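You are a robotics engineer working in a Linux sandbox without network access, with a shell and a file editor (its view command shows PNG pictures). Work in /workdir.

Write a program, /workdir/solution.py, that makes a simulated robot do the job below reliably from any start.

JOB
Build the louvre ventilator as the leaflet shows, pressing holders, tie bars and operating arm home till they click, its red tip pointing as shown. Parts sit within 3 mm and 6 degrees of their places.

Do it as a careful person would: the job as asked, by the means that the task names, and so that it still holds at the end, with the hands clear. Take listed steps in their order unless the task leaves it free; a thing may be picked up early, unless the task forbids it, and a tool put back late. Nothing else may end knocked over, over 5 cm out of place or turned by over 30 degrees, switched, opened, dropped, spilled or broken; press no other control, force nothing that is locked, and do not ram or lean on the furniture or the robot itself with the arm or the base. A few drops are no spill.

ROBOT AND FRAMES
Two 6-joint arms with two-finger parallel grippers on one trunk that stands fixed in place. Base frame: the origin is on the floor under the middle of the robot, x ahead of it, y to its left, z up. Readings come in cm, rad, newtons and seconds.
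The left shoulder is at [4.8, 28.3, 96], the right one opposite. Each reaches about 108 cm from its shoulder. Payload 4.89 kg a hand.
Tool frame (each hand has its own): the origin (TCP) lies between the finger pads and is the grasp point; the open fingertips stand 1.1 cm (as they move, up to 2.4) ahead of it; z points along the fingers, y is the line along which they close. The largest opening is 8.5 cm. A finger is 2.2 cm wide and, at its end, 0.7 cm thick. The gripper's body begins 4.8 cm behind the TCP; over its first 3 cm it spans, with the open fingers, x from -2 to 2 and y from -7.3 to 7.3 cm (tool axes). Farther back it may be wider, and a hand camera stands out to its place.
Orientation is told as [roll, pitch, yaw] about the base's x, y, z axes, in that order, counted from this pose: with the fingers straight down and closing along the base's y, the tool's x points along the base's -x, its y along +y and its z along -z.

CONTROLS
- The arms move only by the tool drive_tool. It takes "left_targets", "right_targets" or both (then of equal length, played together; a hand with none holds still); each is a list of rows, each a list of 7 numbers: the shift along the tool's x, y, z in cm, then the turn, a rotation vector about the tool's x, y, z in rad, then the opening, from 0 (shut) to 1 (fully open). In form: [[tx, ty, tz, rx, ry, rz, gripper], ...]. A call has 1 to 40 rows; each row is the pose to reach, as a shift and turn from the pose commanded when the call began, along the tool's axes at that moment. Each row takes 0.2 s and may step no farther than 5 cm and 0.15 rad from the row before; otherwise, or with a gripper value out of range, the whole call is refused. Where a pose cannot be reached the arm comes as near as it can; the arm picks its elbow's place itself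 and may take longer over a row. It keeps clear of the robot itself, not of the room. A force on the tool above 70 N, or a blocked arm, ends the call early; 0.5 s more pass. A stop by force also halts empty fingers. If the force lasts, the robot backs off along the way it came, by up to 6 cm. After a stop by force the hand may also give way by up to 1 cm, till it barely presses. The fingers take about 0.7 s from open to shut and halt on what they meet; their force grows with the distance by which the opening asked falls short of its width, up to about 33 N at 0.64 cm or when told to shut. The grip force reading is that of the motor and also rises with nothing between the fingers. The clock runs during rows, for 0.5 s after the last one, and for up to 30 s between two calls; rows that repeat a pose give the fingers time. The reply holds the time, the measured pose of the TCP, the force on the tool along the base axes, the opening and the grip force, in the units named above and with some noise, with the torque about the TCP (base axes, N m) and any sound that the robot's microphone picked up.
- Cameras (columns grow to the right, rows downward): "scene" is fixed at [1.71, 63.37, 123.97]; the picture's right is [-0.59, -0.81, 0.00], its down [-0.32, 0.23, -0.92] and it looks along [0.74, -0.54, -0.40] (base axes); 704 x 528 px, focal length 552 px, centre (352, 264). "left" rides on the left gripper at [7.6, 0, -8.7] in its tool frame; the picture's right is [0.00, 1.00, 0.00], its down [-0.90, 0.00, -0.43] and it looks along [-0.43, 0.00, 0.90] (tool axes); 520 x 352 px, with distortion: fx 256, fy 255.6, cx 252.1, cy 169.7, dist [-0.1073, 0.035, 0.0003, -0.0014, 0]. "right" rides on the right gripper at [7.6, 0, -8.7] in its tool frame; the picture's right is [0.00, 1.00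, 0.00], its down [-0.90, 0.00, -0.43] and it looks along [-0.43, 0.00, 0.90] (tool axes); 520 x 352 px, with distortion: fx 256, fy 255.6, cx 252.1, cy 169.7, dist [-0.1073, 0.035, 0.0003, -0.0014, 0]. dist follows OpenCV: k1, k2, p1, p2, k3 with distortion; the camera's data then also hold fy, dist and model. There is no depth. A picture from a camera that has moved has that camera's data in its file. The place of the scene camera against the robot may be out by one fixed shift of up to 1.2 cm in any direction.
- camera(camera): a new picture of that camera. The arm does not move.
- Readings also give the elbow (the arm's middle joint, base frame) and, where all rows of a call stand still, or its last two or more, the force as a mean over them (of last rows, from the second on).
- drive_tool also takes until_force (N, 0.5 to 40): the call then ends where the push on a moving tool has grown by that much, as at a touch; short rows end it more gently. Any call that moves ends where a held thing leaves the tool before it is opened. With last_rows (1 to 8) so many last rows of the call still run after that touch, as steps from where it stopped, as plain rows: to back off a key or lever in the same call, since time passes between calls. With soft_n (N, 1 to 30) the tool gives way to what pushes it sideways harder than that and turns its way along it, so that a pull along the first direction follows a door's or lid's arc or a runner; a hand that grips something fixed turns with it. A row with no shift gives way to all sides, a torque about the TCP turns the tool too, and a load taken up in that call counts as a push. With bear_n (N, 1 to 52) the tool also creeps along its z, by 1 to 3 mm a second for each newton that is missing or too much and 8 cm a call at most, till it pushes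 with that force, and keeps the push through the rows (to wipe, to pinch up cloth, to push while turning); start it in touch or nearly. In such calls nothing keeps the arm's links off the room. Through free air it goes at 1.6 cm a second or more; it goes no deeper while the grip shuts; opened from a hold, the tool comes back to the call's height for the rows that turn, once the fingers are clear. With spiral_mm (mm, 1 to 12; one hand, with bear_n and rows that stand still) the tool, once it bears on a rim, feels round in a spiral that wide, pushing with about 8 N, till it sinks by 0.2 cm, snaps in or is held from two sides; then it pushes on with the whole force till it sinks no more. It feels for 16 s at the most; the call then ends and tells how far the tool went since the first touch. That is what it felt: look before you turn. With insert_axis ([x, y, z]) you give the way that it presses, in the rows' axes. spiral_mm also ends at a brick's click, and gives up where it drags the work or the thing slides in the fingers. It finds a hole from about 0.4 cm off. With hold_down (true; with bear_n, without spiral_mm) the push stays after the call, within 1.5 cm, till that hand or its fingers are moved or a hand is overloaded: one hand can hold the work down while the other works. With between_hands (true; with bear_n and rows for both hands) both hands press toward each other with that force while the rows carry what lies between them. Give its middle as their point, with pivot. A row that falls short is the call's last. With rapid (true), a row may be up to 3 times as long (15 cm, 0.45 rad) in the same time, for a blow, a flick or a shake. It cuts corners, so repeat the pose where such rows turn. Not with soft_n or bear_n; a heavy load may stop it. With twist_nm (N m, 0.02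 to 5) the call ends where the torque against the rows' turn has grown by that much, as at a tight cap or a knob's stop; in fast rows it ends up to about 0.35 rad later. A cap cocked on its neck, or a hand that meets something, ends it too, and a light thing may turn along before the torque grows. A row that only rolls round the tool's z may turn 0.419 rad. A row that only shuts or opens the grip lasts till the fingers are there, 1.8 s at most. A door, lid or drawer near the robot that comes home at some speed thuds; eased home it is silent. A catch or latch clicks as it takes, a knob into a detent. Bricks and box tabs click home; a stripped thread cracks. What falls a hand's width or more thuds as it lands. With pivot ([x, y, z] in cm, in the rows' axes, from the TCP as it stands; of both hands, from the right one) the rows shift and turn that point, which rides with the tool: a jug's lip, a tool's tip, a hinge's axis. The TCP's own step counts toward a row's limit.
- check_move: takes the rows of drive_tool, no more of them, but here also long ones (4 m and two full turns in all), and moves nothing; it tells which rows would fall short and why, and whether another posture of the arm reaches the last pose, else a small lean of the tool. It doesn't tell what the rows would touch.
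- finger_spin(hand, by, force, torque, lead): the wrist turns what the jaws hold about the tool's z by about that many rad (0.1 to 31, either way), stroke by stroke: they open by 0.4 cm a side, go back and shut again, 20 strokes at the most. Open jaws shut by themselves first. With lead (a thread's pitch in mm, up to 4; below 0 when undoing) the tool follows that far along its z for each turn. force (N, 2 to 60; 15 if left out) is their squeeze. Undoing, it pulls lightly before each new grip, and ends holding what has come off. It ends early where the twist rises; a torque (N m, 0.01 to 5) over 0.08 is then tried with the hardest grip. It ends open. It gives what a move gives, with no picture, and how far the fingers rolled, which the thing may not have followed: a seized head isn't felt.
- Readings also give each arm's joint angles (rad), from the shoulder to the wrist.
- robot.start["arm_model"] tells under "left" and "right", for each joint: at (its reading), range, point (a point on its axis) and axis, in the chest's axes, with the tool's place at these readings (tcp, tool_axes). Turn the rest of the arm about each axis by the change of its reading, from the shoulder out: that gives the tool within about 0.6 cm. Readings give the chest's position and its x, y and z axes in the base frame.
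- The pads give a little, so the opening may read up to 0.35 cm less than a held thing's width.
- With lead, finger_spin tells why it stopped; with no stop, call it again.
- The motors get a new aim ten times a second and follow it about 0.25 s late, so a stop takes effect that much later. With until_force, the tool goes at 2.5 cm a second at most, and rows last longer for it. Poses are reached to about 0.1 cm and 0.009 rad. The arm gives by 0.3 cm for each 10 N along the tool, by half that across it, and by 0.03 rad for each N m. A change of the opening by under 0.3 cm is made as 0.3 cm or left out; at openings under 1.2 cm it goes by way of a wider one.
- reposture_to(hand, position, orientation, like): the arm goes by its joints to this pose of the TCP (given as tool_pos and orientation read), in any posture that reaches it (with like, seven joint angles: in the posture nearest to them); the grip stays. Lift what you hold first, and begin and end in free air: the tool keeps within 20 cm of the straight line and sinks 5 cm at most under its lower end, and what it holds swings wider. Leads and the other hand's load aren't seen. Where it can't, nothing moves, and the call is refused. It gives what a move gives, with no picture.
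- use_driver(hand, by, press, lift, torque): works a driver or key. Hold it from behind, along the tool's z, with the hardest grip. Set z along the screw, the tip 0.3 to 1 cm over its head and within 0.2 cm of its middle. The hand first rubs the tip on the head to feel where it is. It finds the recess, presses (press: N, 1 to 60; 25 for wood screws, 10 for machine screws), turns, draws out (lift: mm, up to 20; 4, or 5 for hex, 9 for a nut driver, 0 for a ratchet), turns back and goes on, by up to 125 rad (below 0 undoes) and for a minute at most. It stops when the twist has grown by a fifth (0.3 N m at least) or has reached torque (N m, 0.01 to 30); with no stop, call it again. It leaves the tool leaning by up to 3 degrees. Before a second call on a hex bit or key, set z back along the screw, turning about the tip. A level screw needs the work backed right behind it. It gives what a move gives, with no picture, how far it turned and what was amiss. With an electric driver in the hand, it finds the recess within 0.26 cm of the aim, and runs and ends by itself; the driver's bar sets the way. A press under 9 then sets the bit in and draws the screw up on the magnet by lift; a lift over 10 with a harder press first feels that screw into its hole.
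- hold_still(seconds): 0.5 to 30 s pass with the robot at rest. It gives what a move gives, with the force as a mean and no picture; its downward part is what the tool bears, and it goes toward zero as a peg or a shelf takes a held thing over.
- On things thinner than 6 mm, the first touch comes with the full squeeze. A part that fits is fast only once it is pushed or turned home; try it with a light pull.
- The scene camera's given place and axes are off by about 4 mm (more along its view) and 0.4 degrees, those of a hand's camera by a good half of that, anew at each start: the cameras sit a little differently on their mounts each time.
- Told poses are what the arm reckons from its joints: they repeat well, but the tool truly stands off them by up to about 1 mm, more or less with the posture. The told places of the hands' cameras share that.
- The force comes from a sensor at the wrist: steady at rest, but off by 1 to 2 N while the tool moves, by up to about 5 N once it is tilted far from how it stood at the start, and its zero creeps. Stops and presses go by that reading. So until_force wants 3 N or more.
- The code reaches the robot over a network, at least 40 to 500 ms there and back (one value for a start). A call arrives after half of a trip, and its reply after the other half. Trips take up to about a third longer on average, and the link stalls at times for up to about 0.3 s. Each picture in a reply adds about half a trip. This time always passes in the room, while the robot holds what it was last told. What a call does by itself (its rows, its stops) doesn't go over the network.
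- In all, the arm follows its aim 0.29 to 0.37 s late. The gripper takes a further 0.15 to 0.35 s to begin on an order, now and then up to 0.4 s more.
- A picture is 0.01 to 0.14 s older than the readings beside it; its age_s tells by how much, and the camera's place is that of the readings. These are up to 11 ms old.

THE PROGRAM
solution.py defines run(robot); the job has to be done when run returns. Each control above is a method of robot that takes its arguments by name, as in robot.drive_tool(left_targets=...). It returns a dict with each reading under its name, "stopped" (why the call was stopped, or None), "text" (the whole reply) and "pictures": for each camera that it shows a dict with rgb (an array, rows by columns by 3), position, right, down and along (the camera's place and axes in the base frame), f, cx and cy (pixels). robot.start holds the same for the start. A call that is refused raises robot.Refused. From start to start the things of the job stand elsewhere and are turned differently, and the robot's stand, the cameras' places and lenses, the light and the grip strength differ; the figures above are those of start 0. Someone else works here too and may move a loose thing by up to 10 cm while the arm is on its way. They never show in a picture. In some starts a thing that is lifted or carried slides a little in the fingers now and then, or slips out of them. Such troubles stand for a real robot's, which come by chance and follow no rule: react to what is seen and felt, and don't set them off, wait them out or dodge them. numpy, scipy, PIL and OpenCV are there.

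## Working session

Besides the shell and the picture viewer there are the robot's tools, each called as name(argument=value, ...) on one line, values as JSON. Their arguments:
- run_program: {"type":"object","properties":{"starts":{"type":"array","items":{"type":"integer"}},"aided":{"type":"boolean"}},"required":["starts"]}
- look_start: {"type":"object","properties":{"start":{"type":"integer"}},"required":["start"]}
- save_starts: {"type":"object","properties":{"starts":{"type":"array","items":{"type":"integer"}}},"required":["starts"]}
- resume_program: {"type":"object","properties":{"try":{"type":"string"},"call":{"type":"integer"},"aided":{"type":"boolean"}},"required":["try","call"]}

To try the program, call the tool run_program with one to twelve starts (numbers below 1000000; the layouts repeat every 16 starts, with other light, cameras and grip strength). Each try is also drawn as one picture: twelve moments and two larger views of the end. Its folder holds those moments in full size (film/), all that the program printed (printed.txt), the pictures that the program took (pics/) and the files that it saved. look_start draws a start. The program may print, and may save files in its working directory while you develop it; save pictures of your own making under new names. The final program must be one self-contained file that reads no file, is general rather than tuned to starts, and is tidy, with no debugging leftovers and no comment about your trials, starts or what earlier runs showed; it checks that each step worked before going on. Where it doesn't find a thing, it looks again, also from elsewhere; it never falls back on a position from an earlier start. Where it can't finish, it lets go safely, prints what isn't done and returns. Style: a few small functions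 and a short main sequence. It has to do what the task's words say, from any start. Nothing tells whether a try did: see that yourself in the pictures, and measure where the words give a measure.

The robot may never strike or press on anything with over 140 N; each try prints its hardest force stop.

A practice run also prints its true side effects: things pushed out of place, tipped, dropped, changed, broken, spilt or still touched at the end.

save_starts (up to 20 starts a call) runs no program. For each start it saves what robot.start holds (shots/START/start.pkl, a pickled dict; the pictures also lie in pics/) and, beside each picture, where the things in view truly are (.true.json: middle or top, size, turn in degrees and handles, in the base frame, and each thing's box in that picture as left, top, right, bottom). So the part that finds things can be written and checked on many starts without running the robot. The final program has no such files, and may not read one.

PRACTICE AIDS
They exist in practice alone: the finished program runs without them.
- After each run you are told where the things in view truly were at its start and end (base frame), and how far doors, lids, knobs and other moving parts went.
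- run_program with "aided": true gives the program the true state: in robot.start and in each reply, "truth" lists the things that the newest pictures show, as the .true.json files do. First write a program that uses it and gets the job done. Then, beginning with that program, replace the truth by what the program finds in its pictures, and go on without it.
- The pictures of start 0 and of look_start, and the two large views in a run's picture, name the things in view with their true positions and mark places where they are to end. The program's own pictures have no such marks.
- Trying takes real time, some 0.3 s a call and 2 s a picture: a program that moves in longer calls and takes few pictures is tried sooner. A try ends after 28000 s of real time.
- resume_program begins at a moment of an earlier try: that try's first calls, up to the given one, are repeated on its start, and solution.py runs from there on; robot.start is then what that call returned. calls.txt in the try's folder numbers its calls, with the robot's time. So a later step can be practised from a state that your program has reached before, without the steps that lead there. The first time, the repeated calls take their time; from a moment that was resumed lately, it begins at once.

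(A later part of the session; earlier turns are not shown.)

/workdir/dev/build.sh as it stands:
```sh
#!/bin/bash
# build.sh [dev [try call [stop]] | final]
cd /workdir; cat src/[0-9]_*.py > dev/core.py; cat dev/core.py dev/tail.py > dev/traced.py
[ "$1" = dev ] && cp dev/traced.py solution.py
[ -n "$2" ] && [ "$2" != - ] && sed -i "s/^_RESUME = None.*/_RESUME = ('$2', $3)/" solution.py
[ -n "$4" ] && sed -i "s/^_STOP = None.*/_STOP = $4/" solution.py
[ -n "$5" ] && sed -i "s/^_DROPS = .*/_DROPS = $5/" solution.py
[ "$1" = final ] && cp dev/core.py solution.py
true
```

```bash
cd /workdir && cat src/5_work.py
```

```text
# ---------------------------------------------------------------- taking and setting down

# hold is the tool's pose in the part's axes, closing the same before the fingers have turned the part.
Grasp = collections.namedtuple('Grasp', 'cost width hold closing leans')
# The arm that sets the part in with that grasp, turned by flip, and the arm and grasp that first take it.
Plan = collections.namedtuple('Plan', 'arm part grasp flip first_arm first_grasp')
HALF_TURNS = (0.0, np.pi)


def grasp_at(cost, point, width, heading, tilt, lean=0.0):
    """A way to hold a part; tilt (along the part) and lean (across it) are in degrees."""
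    hold, foot = pose(point) @ yaw(heading) @ pitch(-np.radians(tilt)) @ DOWN, shift(point[0], 0, 0.5)
    return Grasp(cost, width, hold, foot @ roll(np.radians(lean)) @ inv(foot) @ hold, bool(lean))


def low_grasp(cost, x, width, heading, tilt, lean=0.0, above=0.14):
    """A grasp of a flat part, with the fingertips so far above what it lies on."""
    tip = pitch(-np.radians(tilt))[[0, 2], :3] @ (0, 0, -fingertip(width))
    height = above - tip[1] + 1.1 * abs(np.sin(np.radians(tilt))) + 1.4 * abs(np.sin(np.radians(lean)))
    return grasp_at(cost, (x - 0.55 * tip[0] * np.cos(heading), 0, height), width, heading, tilt, lean)


GRASPS = {
    FRAME: [grasp_at(cost, (x, y, 4.2), width, heading + half_turn, 0) for half_turn in HALF_TURNS
            for cost, x, y, width, heading in ((0, -13.6, 3.35, 1.35, np.pi / 2), (0, -13.6, -3.35, 1.35, np.pi / 2),
                                               (9, 0, 18, 1.94, 0), (9, 0, -18, 1.94, 0))],
    HOLDER: [grasp_at(cost + extra, (0, 0, z), 1.38, heading, tilt) for heading in HALF_TURNS
             for z, extra in ((8.9, 0), (10.3, 9)) for tilt, cost in ((28, 0), (36, 0.8), (20, 1.2), (44, 2.5))],
    SLAT: [grasp_at(0.35 * abs(x) + abs(tilt) / 15, (x, 0, 6.6), 0.4, heading, tilt)
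           for heading in HALF_TURNS for x in (0, -2, 2, -4, 4, -6, 6) for tilt in (0, 10, 20, -15, -30, -40)],
    BAR: [low_grasp(0.3 * abs(x) + (tilt / 25) ** 2 + 0.3 * abs(lean), x, 1.4, heading, tilt, lean)
          for heading in HALF_TURNS for x in PITCH * np.array((-0.5, 0.5, -1.5, 1.5))
          for tilt in (0, 12, 24, -12, -24, -36, -45) for lean in (0, -12, 12)],
    LEVER: [low_grasp((tilt / 10) ** 2 + abs(lean), 0, 1.58, heading, tilt, lean, above=0.7)
            for heading in HALF_TURNS for tilt in (0, 12, -12) for lean in (0, -7, 7)],
}


def lying_grasps(part):
    """Ways to hold a part near either end, as it lies."""
    way = max(LYING[part.shape], key=lambda way: (part.pose @ inv(way))[2, 2])
    length, width, height = np.ptp(carry(way, part.shape.points), axis=0)
    grasps = [low_grasp(abs(tilt) / 30 + 0.5 * abs(x) + 0.3 * abs(lean), x, width, heading, tilt, lean,
                        above=max(0.14, height - 1.0))
              for heading in HALF_TURNS for x in (0.35 * length, -0.35 * length, length / 2 - 1.2, 1.2 - length / 2)
              for tilt, lean in ((0, 0), (25, 0), (-25, 0), (40, 0), (-40, 0), (55, 0), (0, 14), (0, -14))]
    return [grasp._replace(hold=inv(way) @ grasp.hold, closing=inv(way) @ grasp.closing) for grasp in grasps]


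def flips_of(shape):
    """The turns about the vertical that leave a part as it is."""
    return (0.0,) if shape is LEVER else HALF_TURNS


def lifted(tool, thing, least=0.0):
    """The tool raised so far that the thing, rising with it, clears all that stands on the table."""
    return shift(z=max(least, ABOVE_ALL - thing.outline[:, 2].min())) @ tool


def tool_for(arm, target, height=0.0):
    """The tool's pose that puts the held part at that height over the target."""
    return shift(z=height) @ target @ inv(arm.part.local)


def spare_reach(arm, part, tool):
    """The reach that the arm has to spare with the part in hand, there and lifted."""
    return min(arm.spare(tool), arm.spare(lifted(tool, part, 3.0)))


def meeting(plan):
    """The part's pose when it is passed from hand to hand: both point down and toward each other."""
    first, second = plan.first_grasp.hold, plan.grasp.hold
    up, left = -unit(first[:3, 2] + second[:3, 2]), plan.arm.side * unit(first[:3, 2] - second[:3, 2])
    turned = pose(turn=Rotation.from_matrix([np.cross(left, up), left, up]).as_rotvec())
    where = shift(68, 0, 100) @ turned @ pose(-(first[:3, 3] + second[:3, 3]) / 2)
    return lifted(shift(z=2) @ where, Thing(plan.part.shape, where))


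def can_pass(plan):
    """Whether both hands reach the part at their meeting, clear of each other and of the part."""
    part, hands = Thing(plan.part.shape, meeting(plan)), []
    for arm, grasp in ((plan.first_arm, plan.first_grasp), (plan.arm, plan.grasp)):
        tool = part.pose @ grasp.hold
        hands.append(arm.gripper(tool, grasp.width + 2 * SLACK))
        if min(arm.spare(tool), arm.spare(tool @ shift(z=-14))) < 2 or hands[-1].gap(part, 0.3) < 0.3:
            return False
    return hands[0].gap(hands[1], 0.8) >= 0.8


class Stance:
    """An arm with a grasp on a part, where it takes the part or lets it go."""

    def __init__(self, arm, part, grasp, tool, flip=0.0):
        self.arm, self.part, self.grasp, self.tool, self.flip = arm, part, grasp, tool, flip
        self.spare = spare_reach(arm, part, tool)

    def leads_to(self, end):
        """An upright part stays in the hand as it is; any other is passed to the other hand."""
        if self.part.upright:
            return self.arm is end.arm and self.grasp is end.grasp
        facing = self.grasp.hold[:3, 2] @ end.grasp.hold[:3, 2]
        return self.arm is not end.arm and -0.4 < facing < 0.5 and not end.grasp.leans


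def effort(start, end):
    return ((start.grasp.cost + end.grasp.cost) / 2 + 0.4 * max(0, 5 - min(start.spare, end.spare))
            + 0.03 * norm(start.tool[:3, 3] - start.arm.shoulder) + 0.3 * norm(turn_of(end.tool @ inv(DOWN))))


def choose(bench, parts, target, grasps=None, may_turn=True):
    """The easiest choice of arm, part and grasp that can both take the part and set it at the target."""
    @functools.cache
    def room(stance, part, height, slack):
        others = [thing for thing in bench.things if thing is not part]
        return bench.clearance(stance.arm, shift(z=height) @ stance.tool, stance.grasp.width + slack, others)

    shape = parts[0].shape
    grasps, flips = grasps or GRASPS[shape], flips_of(shape) if may_turn else (0.0,)
    starts = [Stance(arm, part, grasp, part.pose @ grasp.closing) for part in parts
              for grasp in (grasps if part.upright else lying_grasps(part)) for arm in bench.arms]
    ends = [Stance(arm, Thing(shape, target @ yaw(flip)), grasp, target @ yaw(flip) @ grasp.hold, flip)
            for arm in bench.arms for grasp in grasps for flip in flips]
    starts, ends = ([stance for stance in stances if stance.spare > 0] for stances in (starts, ends))
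    pairs = [(start, end) for end in ends for start in starts if start.leads_to(end)]
    for start, end in sorted(pairs, key=lambda pair: effort(*pair)):
        plan = Plan(end.arm, start.part, end.grasp, end.flip, start.arm, start.grasp)
        if (room(start, plan.part, 0.4, SLACK) > 0.42 and room(end, plan.part, 1.6 * (shape is LEVER), EASE) > 0.1
                and (start.arm is end.arm or can_pass(plan))):
            return plan
    return None


def choose_for_seat(bench, part, seat):
    """The plan to set a part into a seat; a part that is to lie there may be held anywhere."""
    grasps = GRASPS[part.shape] * bool(seat.upright) + lying_grasps(seat) * (part.shape in (BAR, LEVER))
    return choose(bench, [part], seat.pose, grasps)


def look_again(bench, part, picture):
    """Makes sure that a thing, and what it stands on, is where it was."""
    if bench.frame in (part, part.base):
        bench.check_frame(picture)
        return
    if part.base:
        bench.confirm(part.base, [picture], level_spread(part.base, 0.8, 0.05))
    in_slot = part.base and part.shape in (HOLDER, SLAT)
    bench.confirm(part, [picture], level_spread(part, 0.3, 0.02) if in_slot else level_spread(part, 0.8, 0.08))


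def grip(arm, part, grasp):
    """Shuts the fingers on the part, which must then be felt between them."""
    miss = inv(arm.pose) @ part.pose @ grasp.closing
    arm.set_opening(0)
    if abs(arm.width - grasp.width) > 0.3:
        arm.set_opening(max(arm.width, grasp.width) + EASE)
        raise Moved(part, 'is not between the fingers')
    arm.part, arm.part_width, arm.origin = part, grasp.width, Thing(part.shape, part.pose, part.base)
    part.put(arm.pose @ pose(miss[:3, 3] * (1, 0, 1), turn_of(miss) * (0, 1, 0)) @ inv(grasp.hold), arm)


def close_on(bench, arm, part, grasp):
    """Looks at the part once more, comes down round it and grips it."""
    start = part.pose @ grasp.closing
    look_again(bench, part, bench.picture_from(arm, lifted(start, arm.gripper(start, 0), 4.0)))
    start = part.pose @ grasp.closing
    arm.opening = min(FULL_OPENING, grasp.width + SLACK)
    arm.move([shift(z=arm.pose[2, 3] - start[2, 3]) @ start], hold=4)
    if not arm.drive([shift(z=0.5) @ start], until_force=6) or arm.pose[2, 3] > start[2, 3] + 0.8:
        raise Moved(part, 'is in the way of the fingers')
    if part.shape in (BAR, LEVER) and part.base is not bench.frame:
        bench.confirm(part, [bench.picture(arm)], level_spread(part, 0.3, 0.02))
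    arm.settle(part.pose @ grasp.closing, tolerance=0.08, tries=3)
    grip(arm, part, grasp)


def pass_over(bench, plan):
    """Passes the part from the hand that took it to the other one."""
    giver, taker, part = plan.first_arm, plan.arm, plan.part
    bench.park(taker)
    bench.travel(giver, tool_for(giver, meeting(plan)))
    tool = part.pose @ plan.grasp.hold
    taker.opening = min(FULL_OPENING, plan.grasp.width + 2 * SLACK)
    bench.travel(taker, tool @ shift(z=-14))
    try:
        taker.move([tool @ shift(z=-0.5)], until_force=6)
        taker.settle(tool, tolerance=0.08, tries=3)
        grip(taker, part, plan.grasp)
        giver.part, taker.origin = None, giver.origin
        giver.set_opening(min(FULL_OPENING, giver.width + 2 * SLACK))
    finally:
        for arm in (taker, giver):
            if not arm.part:
                arm.drive([arm.pose @ shift(z=-14)])
                bench.park(arm)


def take(bench, plan):
    """Grips the part, lifts it clear, and brings it into the hand that is to set it in."""
    arm = plan.first_arm
    close_on(bench, arm, plan.part, plan.first_grasp)
    arm.drive([shift(z=3) @ arm.pose, arm.within_reach(lifted(tool_for(arm, arm.origin.pose), arm.origin))], stride=2.5)
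    if arm is not plan.arm:
        pass_over(bench, plan)


def measure_hold(bench, arm, pictures):
    """Corrects how the part sits in the fingers; tells by how much it was off."""
    part, before = arm.part, arm.part.outline
    axes = pose(arm.pose[:3, 3], turn_of(part.pose))
    twist = 0.006 * (part.shape in (SLAT, BAR))
    little = (0, 0.15, 0, 0, 0.03, 0) if part.shape is HOLDER else (0.4, 0.15, 0.3, 0, 0.03, twist)
    much = (1.6, 0.15, 1.6, 0, 0.25, twist)
    kept, slid = (Fit(part, pictures, bench.things, spread, axes=axes) for spread in (little, much))
    fit = slid if slid.support > kept.support + 0.05 else kept
    if fit.support < 0.42:
        raise Trouble(f'cannot see how the {part.shape.name} sits in the fingers')
    part.put(fit.pose, arm)
    return norm(part.outline - before, axis=1).max()


def side_steps(radius):
    """Offsets to try in turn when a part catches: none, then all round."""
    return [shift()] + [yaw(k * np.pi / 4) @ shift(radius) @ yaw(-k * np.pi / 4) for k in (0, 4, 2, 6, 1, 5, 3, 7)]


def set_down(bench, arm, seat):
    """Sets the held part down in a seat of its stand, or where else it has lain."""
    bench.travel(arm, lifted(tool_for(arm, seat.pose), seat))
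    picture = bench.picture(arm)
    if seat.base:
        bench.confirm(seat.base, [picture], level_spread(seat.base, 0.8, 0.05))
    with contextlib.suppress(Trouble):
        measure_hold(bench, arm, [picture])
    for step in side_steps(0.15):
        goal = step @ seat.pose
        arm.drive([tool_for(arm, goal, 2.8)], until_force=6)
        arm.settle(tool_for(arm, goal, max(2.8, arm.part.pose[2, 3] - goal[2, 3])), tolerance=0.08, tries=3)
        arm.drive([tool_for(arm, goal, -0.2)], stride=0.15, until_force=4)
        if arm.part.pose[2, 3] - goal[2, 3] < 0.7:
            break
    arm.release(seat.pose, seat.base)


def put_away(bench, arm):
    """Sets the held part down where it came from, or else in a free seat."""
    seats = [arm.origin] * (arm.origin.base is not bench.frame) + bench.free_seats(arm.part)
    for seat, flip in itertools.product(seats, flips_of(arm.part.shape)):
        turned = Thing(seat.shape, seat.pose @ yaw(flip), seat.base)
        hand = arm.gripper(tool_for(arm, turned.pose))
        if (hand.pose[2, 2] < -0.5 and spare_reach(arm, turned, hand.pose) > 0
                and all(hand.gap(thing, 0.1) > 0 for thing in bench.things)):
            return set_down(bench, arm, turned)
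    raise Trouble(f'no room to set the {arm.part.shape.name} down')


def nudge(bench, thing, target):
    """Grips a thing where it stands and moves it to the target without lifting it."""
    plan, base, step = choose(bench, [thing], target, may_turn=False), thing.base, inv(thing.pose) @ target
    if plan is None:
        raise Trouble(f'no way to grip the {thing.shape.name}')
    arm = plan.arm
    close_on(bench, arm, thing, plan.grasp)
    goal = arm.origin.pose @ step
    try:
        arm.move([tool_for(arm, goal)], stride=0.4, until_force=30)
        arm.settle(tool_for(arm, goal), tolerance=0.04)
    finally:
        if arm.part:
            arm.release(goal, base)


# ---------------------------------------------------------------- fitting parts

# view: where, from its seat, the held part is looked at. heights: the heights over its seat at
# which it is felt whether it has caught; the first is just clear. touch: the force that tells so.
# inside: the height under which it has gone in. pressed: where to press it home.
Joint = collections.namedtuple('Joint', 'view heights touch inside pressed')
JOINTS = {
    HOLDER: Joint(shift(z=3.1), (1.95, 1.3, 0.95, 0.6), 10.0, 1.1, [(0, 0, 9.9)]),
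    SLAT: Joint(shift(z=10.4), (9.2, 8.75, 8.52, 7.78, 7.55, 7.2, 6.9, 5.6, 4.2, 2.8, 1.4, 0.4, 0.15, -0.05, -0.25),
                2.2, 0.45, []),
    BAR: Joint(shift(-4.5, 0, 4.5), (1.45, 0.9, 0.65, 0.4), 2.6, 0.58,
               [(PITCH * k, 0, 1.0) for k in (0.5, -0.5, 1.5, -1.5)]),
    LEVER: Joint(shift(0, -3, 9.5), (1.6, 0.95, 0.6), 2.6, 0.78, [(0, 0, 1.55)]),
}
OUTWARD_LEAN = 0.004     # the holders lean apart by a hair, which lets the slats in more easily
PIN = (0, 0, 10.4)


class Place:
    """Where a part belongs, in the frame's axes; holders are the places that it rests in.

    chosen is the part that has been taken for it, part the same once it is home.
    """

    def __init__(self, name, shape, local, holders=()):
        self.name, self.shape, self.local, self.holders = name, shape, local, holders
        self.chosen = self.part = None

    def target(self, frame):
        """The place as the frame lies now, lined up with the pins of its holders."""
        nominal = frame.pose @ self.local
        if not self.holders or not all(holder.part for holder in self.holders):
            return nominal
        along, across, _ = np.transpose([carry(inv(nominal) @ holder.part.pose, PIN) for holder in self.holders])
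        return nominal @ pose((along.mean(), across.mean(), 0), (0, 0, np.polyfit(along, across, 1)[0]))

    def lean(self, frame):
        """How far the pin of the holder in this place stands off where it should."""
        return norm((carry(self.part.pose, PIN) - carry(self.target(frame), PIN))[:2])


def leaflet():
    """The places in the leaflet's order."""
    holders = [Place(f'holder {k + 1}', HOLDER, shift(x, y, 0.6) @ pitch(np.sign(x) * OUTWARD_LEAN))
               for k, (x, y) in enumerate(SOCKETS)]
    rows = holders[:5], holders[5:]
    slats = [Place(f'slat {k + 1}', SLAT, shift(0, SOCKETS[k][1], 2.6), pair) for k, pair in enumerate(zip(*rows))]
    bars = [Place(f'{name} tie bar', BAR, shift(x, 0, 10.5) @ yaw(np.pi / 2), row)
            for name, x, row in zip(('far', 'near'), (ROW, -ROW), rows)]
    return [*holders, *slats, *bars, Place('operating arm', LEVER, shift(*TAB, 3.65))]


def straighten(bench, holders, tolerance):
    """Measures how the holders lean, and sets those upright that lean by more than the tolerance."""
    for last in (False, False, False, True):
        middle = np.mean([carry(holder.part.pose, (0, 0, 7)) for holder in holders], axis=0)
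        pictures = bench.views_of(middle, 27)
        bench.check_frame(pictures[1])
        pictures = [bench.placed_by_frame(picture) for picture in pictures]
        for holder in holders:
            with contextlib.suppress(Moved):
                bench.confirm(holder.part, pictures, (0, 0, 0, 0.05, 0.05, 0), holder.part.pose)
        crooked = [holder for holder in holders if holder.lean(bench.frame) > tolerance]
        if last or not crooked:
            return
        for holder in crooked:
            nudge(bench, holder.part, holder.target(bench.frame))


def line_up(bench, plan, place, watched):
    """Looks at the held part beside its place until it rests there; gives the pose that it is to take."""
    arm, view = plan.arm, JOINTS[place.shape].view
    for _ in range(4):
        goal = tool_for(arm, view @ place.target(bench.frame) @ yaw(plan.flip))
        climb = goal[2, 3] - arm.pose[2, 3]
        arrived = arm.drive([shift(z=climb) @ arm.pose, goal] if climb > 1 else [goal], until_force=6)
        if not arrived:
            arm.rise(1.5)
        if measure_hold(bench, arm, bench.look_at_work(arm, watched)) < 0.35 and arrived:
            return place.target(bench.frame) @ yaw(plan.flip)
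    raise Trouble(f'the {place.shape.name} does not come to rest over its place')


def feel_in(arm, goal):
    """Lowers the part into its place until it meets something; gives the load on the free hand."""
    shape = arm.part.shape
    joint, ends = JOINTS[shape], carry(arm.part.local, [shape.low.min(0), shape.high.max(0)])
    approach = [tool_for(arm, goal, height) for height in (joint.view[2, 3], joint.heights[0] + 0.7)]
    clear = arm.drive(approach, until_force=6)
    rest = arm.load
    for height in joint.heights if clear else ():
        if height == joint.heights[0]:
            arm.settle(tool_for(arm, goal, height), ends, 0.1, 3)
        else:
            arm.drive([tool_for(arm, goal, height)], stride=0.3)
        push = arm.load - rest
        if push[2] > joint.touch or shape is SLAT and abs(push[4]) > 0.2:
            break
    return rest


def push_down(arm, goal, rest, limit, lowest):
    """Pushes straight down in small steps until a click, the force limit or the lowest height."""
    clicks = arm.clicks
    while arm.clicks == clicks and arm.load[2] - rest[2] < limit and arm.pose[2, 3] > lowest:
        level = shift(z=arm.pose[2, 3] - goal[2, 3]) @ goal
        if not arm.drive([shift(z=-0.35) @ between(arm.pose, level, 0.7)], stride=0.2):
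            return
    arm.drive([shift(z=max(0, arm.load[2] - rest[2] - 2) / 18) @ arm.pose])


def bring_in(bench, plan, place, watched):
    """Sets the held part into its place, stepping aside whenever it catches; gives the tool's pose there."""
    arm, joint, along = plan.arm, JOINTS[place.shape], 0.0
    for step in side_steps(0.1):
        goal = (shift(along) if place.shape is SLAT else step) @ line_up(bench, plan, place, watched)
        clicks, rest = arm.clicks, feel_in(arm, goal)
        if place.shape in (HOLDER, BAR) and arm.clicks == clicks and arm.part.pose[2, 3] - goal[2, 3] < joint.inside:
            push_down(arm, tool_for(arm, goal), rest, 28, tool_for(arm, goal)[2, 3] - 0.6)
        if arm.clicks > clicks or arm.part.pose[2, 3] - goal[2, 3] < joint.inside:
            return tool_for(arm, goal)
        push = arm.load - rest
        along -= 0.06 * np.sign(arm.pose[0, 3] - goal[0, 3] - 100 * push[4] / max(push[2], 1))
    raise Trouble(f'the {place.shape.name} does not go in')


def press_home(arm, part, tool):
    """Presses the part down with the shut fingers, holding the hand as it did when placing it."""
    shut = arm.gripper(pose(turn=turn_of(tool)), 0).outline
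    tips, clicks = shut[shut[:, 2] < shut[:, 2].min() + 0.1].mean(0), arm.clicks
    for spot in JOINTS[part.shape].pressed:
        goal = pose(carry(part.pose, spot) - tips, turn_of(tool))
        if arm.spare(goal) > 0 and arm.clicks == clicks:
            arm.opening = 1.3
            arm.drive([shift(z=arm.pose[2, 3] - goal[2, 3]) @ goal], hold=6)
            arm.drive([shift(z=0.5) @ goal], until_force=6)
            arm.set_opening(0)
            push_down(arm, goal, arm.load, 52, goal[2, 3] - 1.2)
            arm.withdraw()


def is_seated(bench, part, place, pictures):
    """Measures where the released part is; true if that is its place."""
    spread = {HOLDER: (0, 0, 0, 0.04, 0.04, 0), SLAT: (0.3, 0.2, 1.0, 0, 0.04, 0),
              BAR: (0.3, 0.3, 1.0, 0, 0.05, 0.01), LEVER: (0.2, 0.2, 1.0, 0, 0.06, 0.08)}[part.shape]
    bench.confirm(part, pictures, spread, part.pose)
    return abs(part.pose[2, 3] - place.target(bench.frame)[2, 3]) < 0.22


def lay_aside(bench, part):
    """Takes a part off the frame and sets it down on a stand."""
    for seat in bench.free_seats(part):
        plan = choose_for_seat(bench, part, seat)
        if plan:
            take(bench, plan)
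            return set_down(bench, plan.arm, Thing(seat.shape, seat.pose @ yaw(plan.flip), seat.base))
    raise Trouble(f'no room to set the {part.shape.name} down')


def install(bench, plan, place):
    """Fits the held part, lets go, and checks that it is home."""
    arm, part = plan.arm, plan.part
    on_view = Thing(part.shape, JOINTS[part.shape].view @ place.target(bench.frame) @ yaw(plan.flip))
    bench.travel(arm, lifted(tool_for(arm, on_view.pose), on_view))
    bench.check_frame(bench.picture(arm))
    tools = [arm.pose, tool_for(arm, on_view.pose), tool_for(arm, place.target(bench.frame) @ yaw(plan.flip))]
    watched, clicks = bench.post_watcher(arm, on_view, tools), arm.clicks
    tool = bring_in(bench, plan, place, watched)
    arm.release(place.target(bench.frame), bench.frame)
    if arm.clicks == clicks:
        press_home(arm, part, tool)
    place.part = part if arm.clicks > clicks else None
    arm.set_opening(FULL_OPENING)
    seated = is_seated(bench, part, place, bench.look_at_work(arm, watched))
    if seated and part.shape is SLAT:
        place.part = part
    if place.part is None:
        lay_aside(bench, part)
        if seated and part.shape in (BAR, LEVER):
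            part.put(part.pose @ inv(LYING[part.shape][0]) @ LYING[part.shape][2], part.base)
            raise Trouble(f'the {place.name} goes in without a click; it may be upside down')
        raise Trouble(f'the {place.name} is not home')


# ---------------------------------------------------------------- the job

def clear_up(bench):
    """Takes the hands up, finds again what is missing, and puts away what a hand still holds."""
    for arm in bench.arms:
        arm.withdraw(0.5 + 2 * bool(arm.part))
    for thing in list(bench.missing):
        if thing.base not in bench.arms and all(thing is not place.part for place in bench.places):
            bench.find_again(thing)
        bench.missing.remove(thing)
    for arm in bench.arms:
        if arm.part:
            put_away(bench, arm)


def by_way_of_stand(bench, parts, target):
    """A plan that sets one of the parts into a seat from which it can be taken to the target, and that seat."""
    for part in parts:
        here = part.pose, part.base
        for seat in bench.free_seats(part):
            part.put(seat.pose, seat.base)
            onward = choose(bench, [part], target)
            part.put(*here)
            plan = onward and choose_for_seat(bench, part, seat)
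            if plan:
                return plan, Thing(seat.shape, seat.pose @ yaw(plan.flip), seat.base)
    raise Trouble(f'no way to bring the {parts[0].shape.name} to its place')


def fetch(bench, place):
    """Takes a part for the place; if no hand can bring one there at once, by way of a stand."""
    for _ in range(3):
        target = place.target(bench.frame)
        parts = [thing for thing in bench.things if thing.shape is place.shape and thing.base is not bench.frame]
        plan = choose(bench, parts, target)
        plan, seat = (plan, None) if plan else by_way_of_stand(bench, parts, target)
        place.chosen = plan.part
        take(bench, plan)
        if seat is None:
            return plan
        set_down(bench, plan.arm, seat)
    raise Trouble(f'the {place.shape.name} does not get to its place')


def is_over(part, frame):
    return (np.abs(carry(inv(frame.pose), part.outline)) < FRAME.high.max(0))[:, :2].all(1).any()


def fill(bench, place, attempt):
    """Builds in the part for one place."""
    if place.part:
        return
    if place.chosen and is_over(place.chosen, bench.frame):
        lay_aside(bench, place.chosen)
    if place.holders:
        straighten(bench, place.holders, 0.12 - 0.01 * attempt)
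    install(bench, fetch(bench, place), place)


def in_easy_reach(bench, place):
    placed = Thing(place.shape, place.target(bench.frame))
    return any(spare_reach(arm, placed, placed.pose @ grasp.hold) > 3.5
               for arm in bench.arms for grasp in GRASPS[place.shape])


def draw_frame_nearer(bench, attempt):
    """Slides the frame toward the robot if a place on it is hard to reach."""
    if not all(in_easy_reach(bench, place) for place in bench.places):
        nudge(bench, bench.frame, shift(-4.3) @ bench.frame.pose)


def persist(bench, step, *arguments):
    """Carries out a step, and after a trouble clears up and begins it anew."""
    for attempt in range(7):
        try:
            clear_up(bench)
            return step(bench, *arguments, attempt)
        except Trouble as trouble:
            print(f'Trouble: {trouble}.')
            if isinstance(trouble, Moved) and trouble.thing not in bench.missing:
                bench.missing.append(trouble.thing)
    raise Trouble('it does not work')


def run(robot):
    bench = Bench(robot, leaflet())
    try:
        bench.survey()
        persist(bench, draw_frame_nearer)
        for place in bench.places:
            persist(bench, fill, place)
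    except Trouble as trouble:
        print(f'Stopped: {trouble}. Not done:', ', '.join(place.name for place in bench.places if not place.part))
        bench.missing.clear()
        with contextlib.suppress(Trouble):
            clear_up(bench)
    for arm in bench.arms:
        with contextlib.suppress(Trouble):
            bench.park(arm)
```

```bash
cd /workdir && dev/build.sh final && wc -l solution.py && grep -n -i -E "truth|debug|pickle|open\(|_RESUME|start[0-9]" solution.py; python -c "import solution" && python -m pyflakes solution.py 2>&1 | head; df -h . | tail -1
```

```text
1507 solution.py
python3.13: No module named pyflakes
/dev/vda        252G  2.5G   79G   3% /
```

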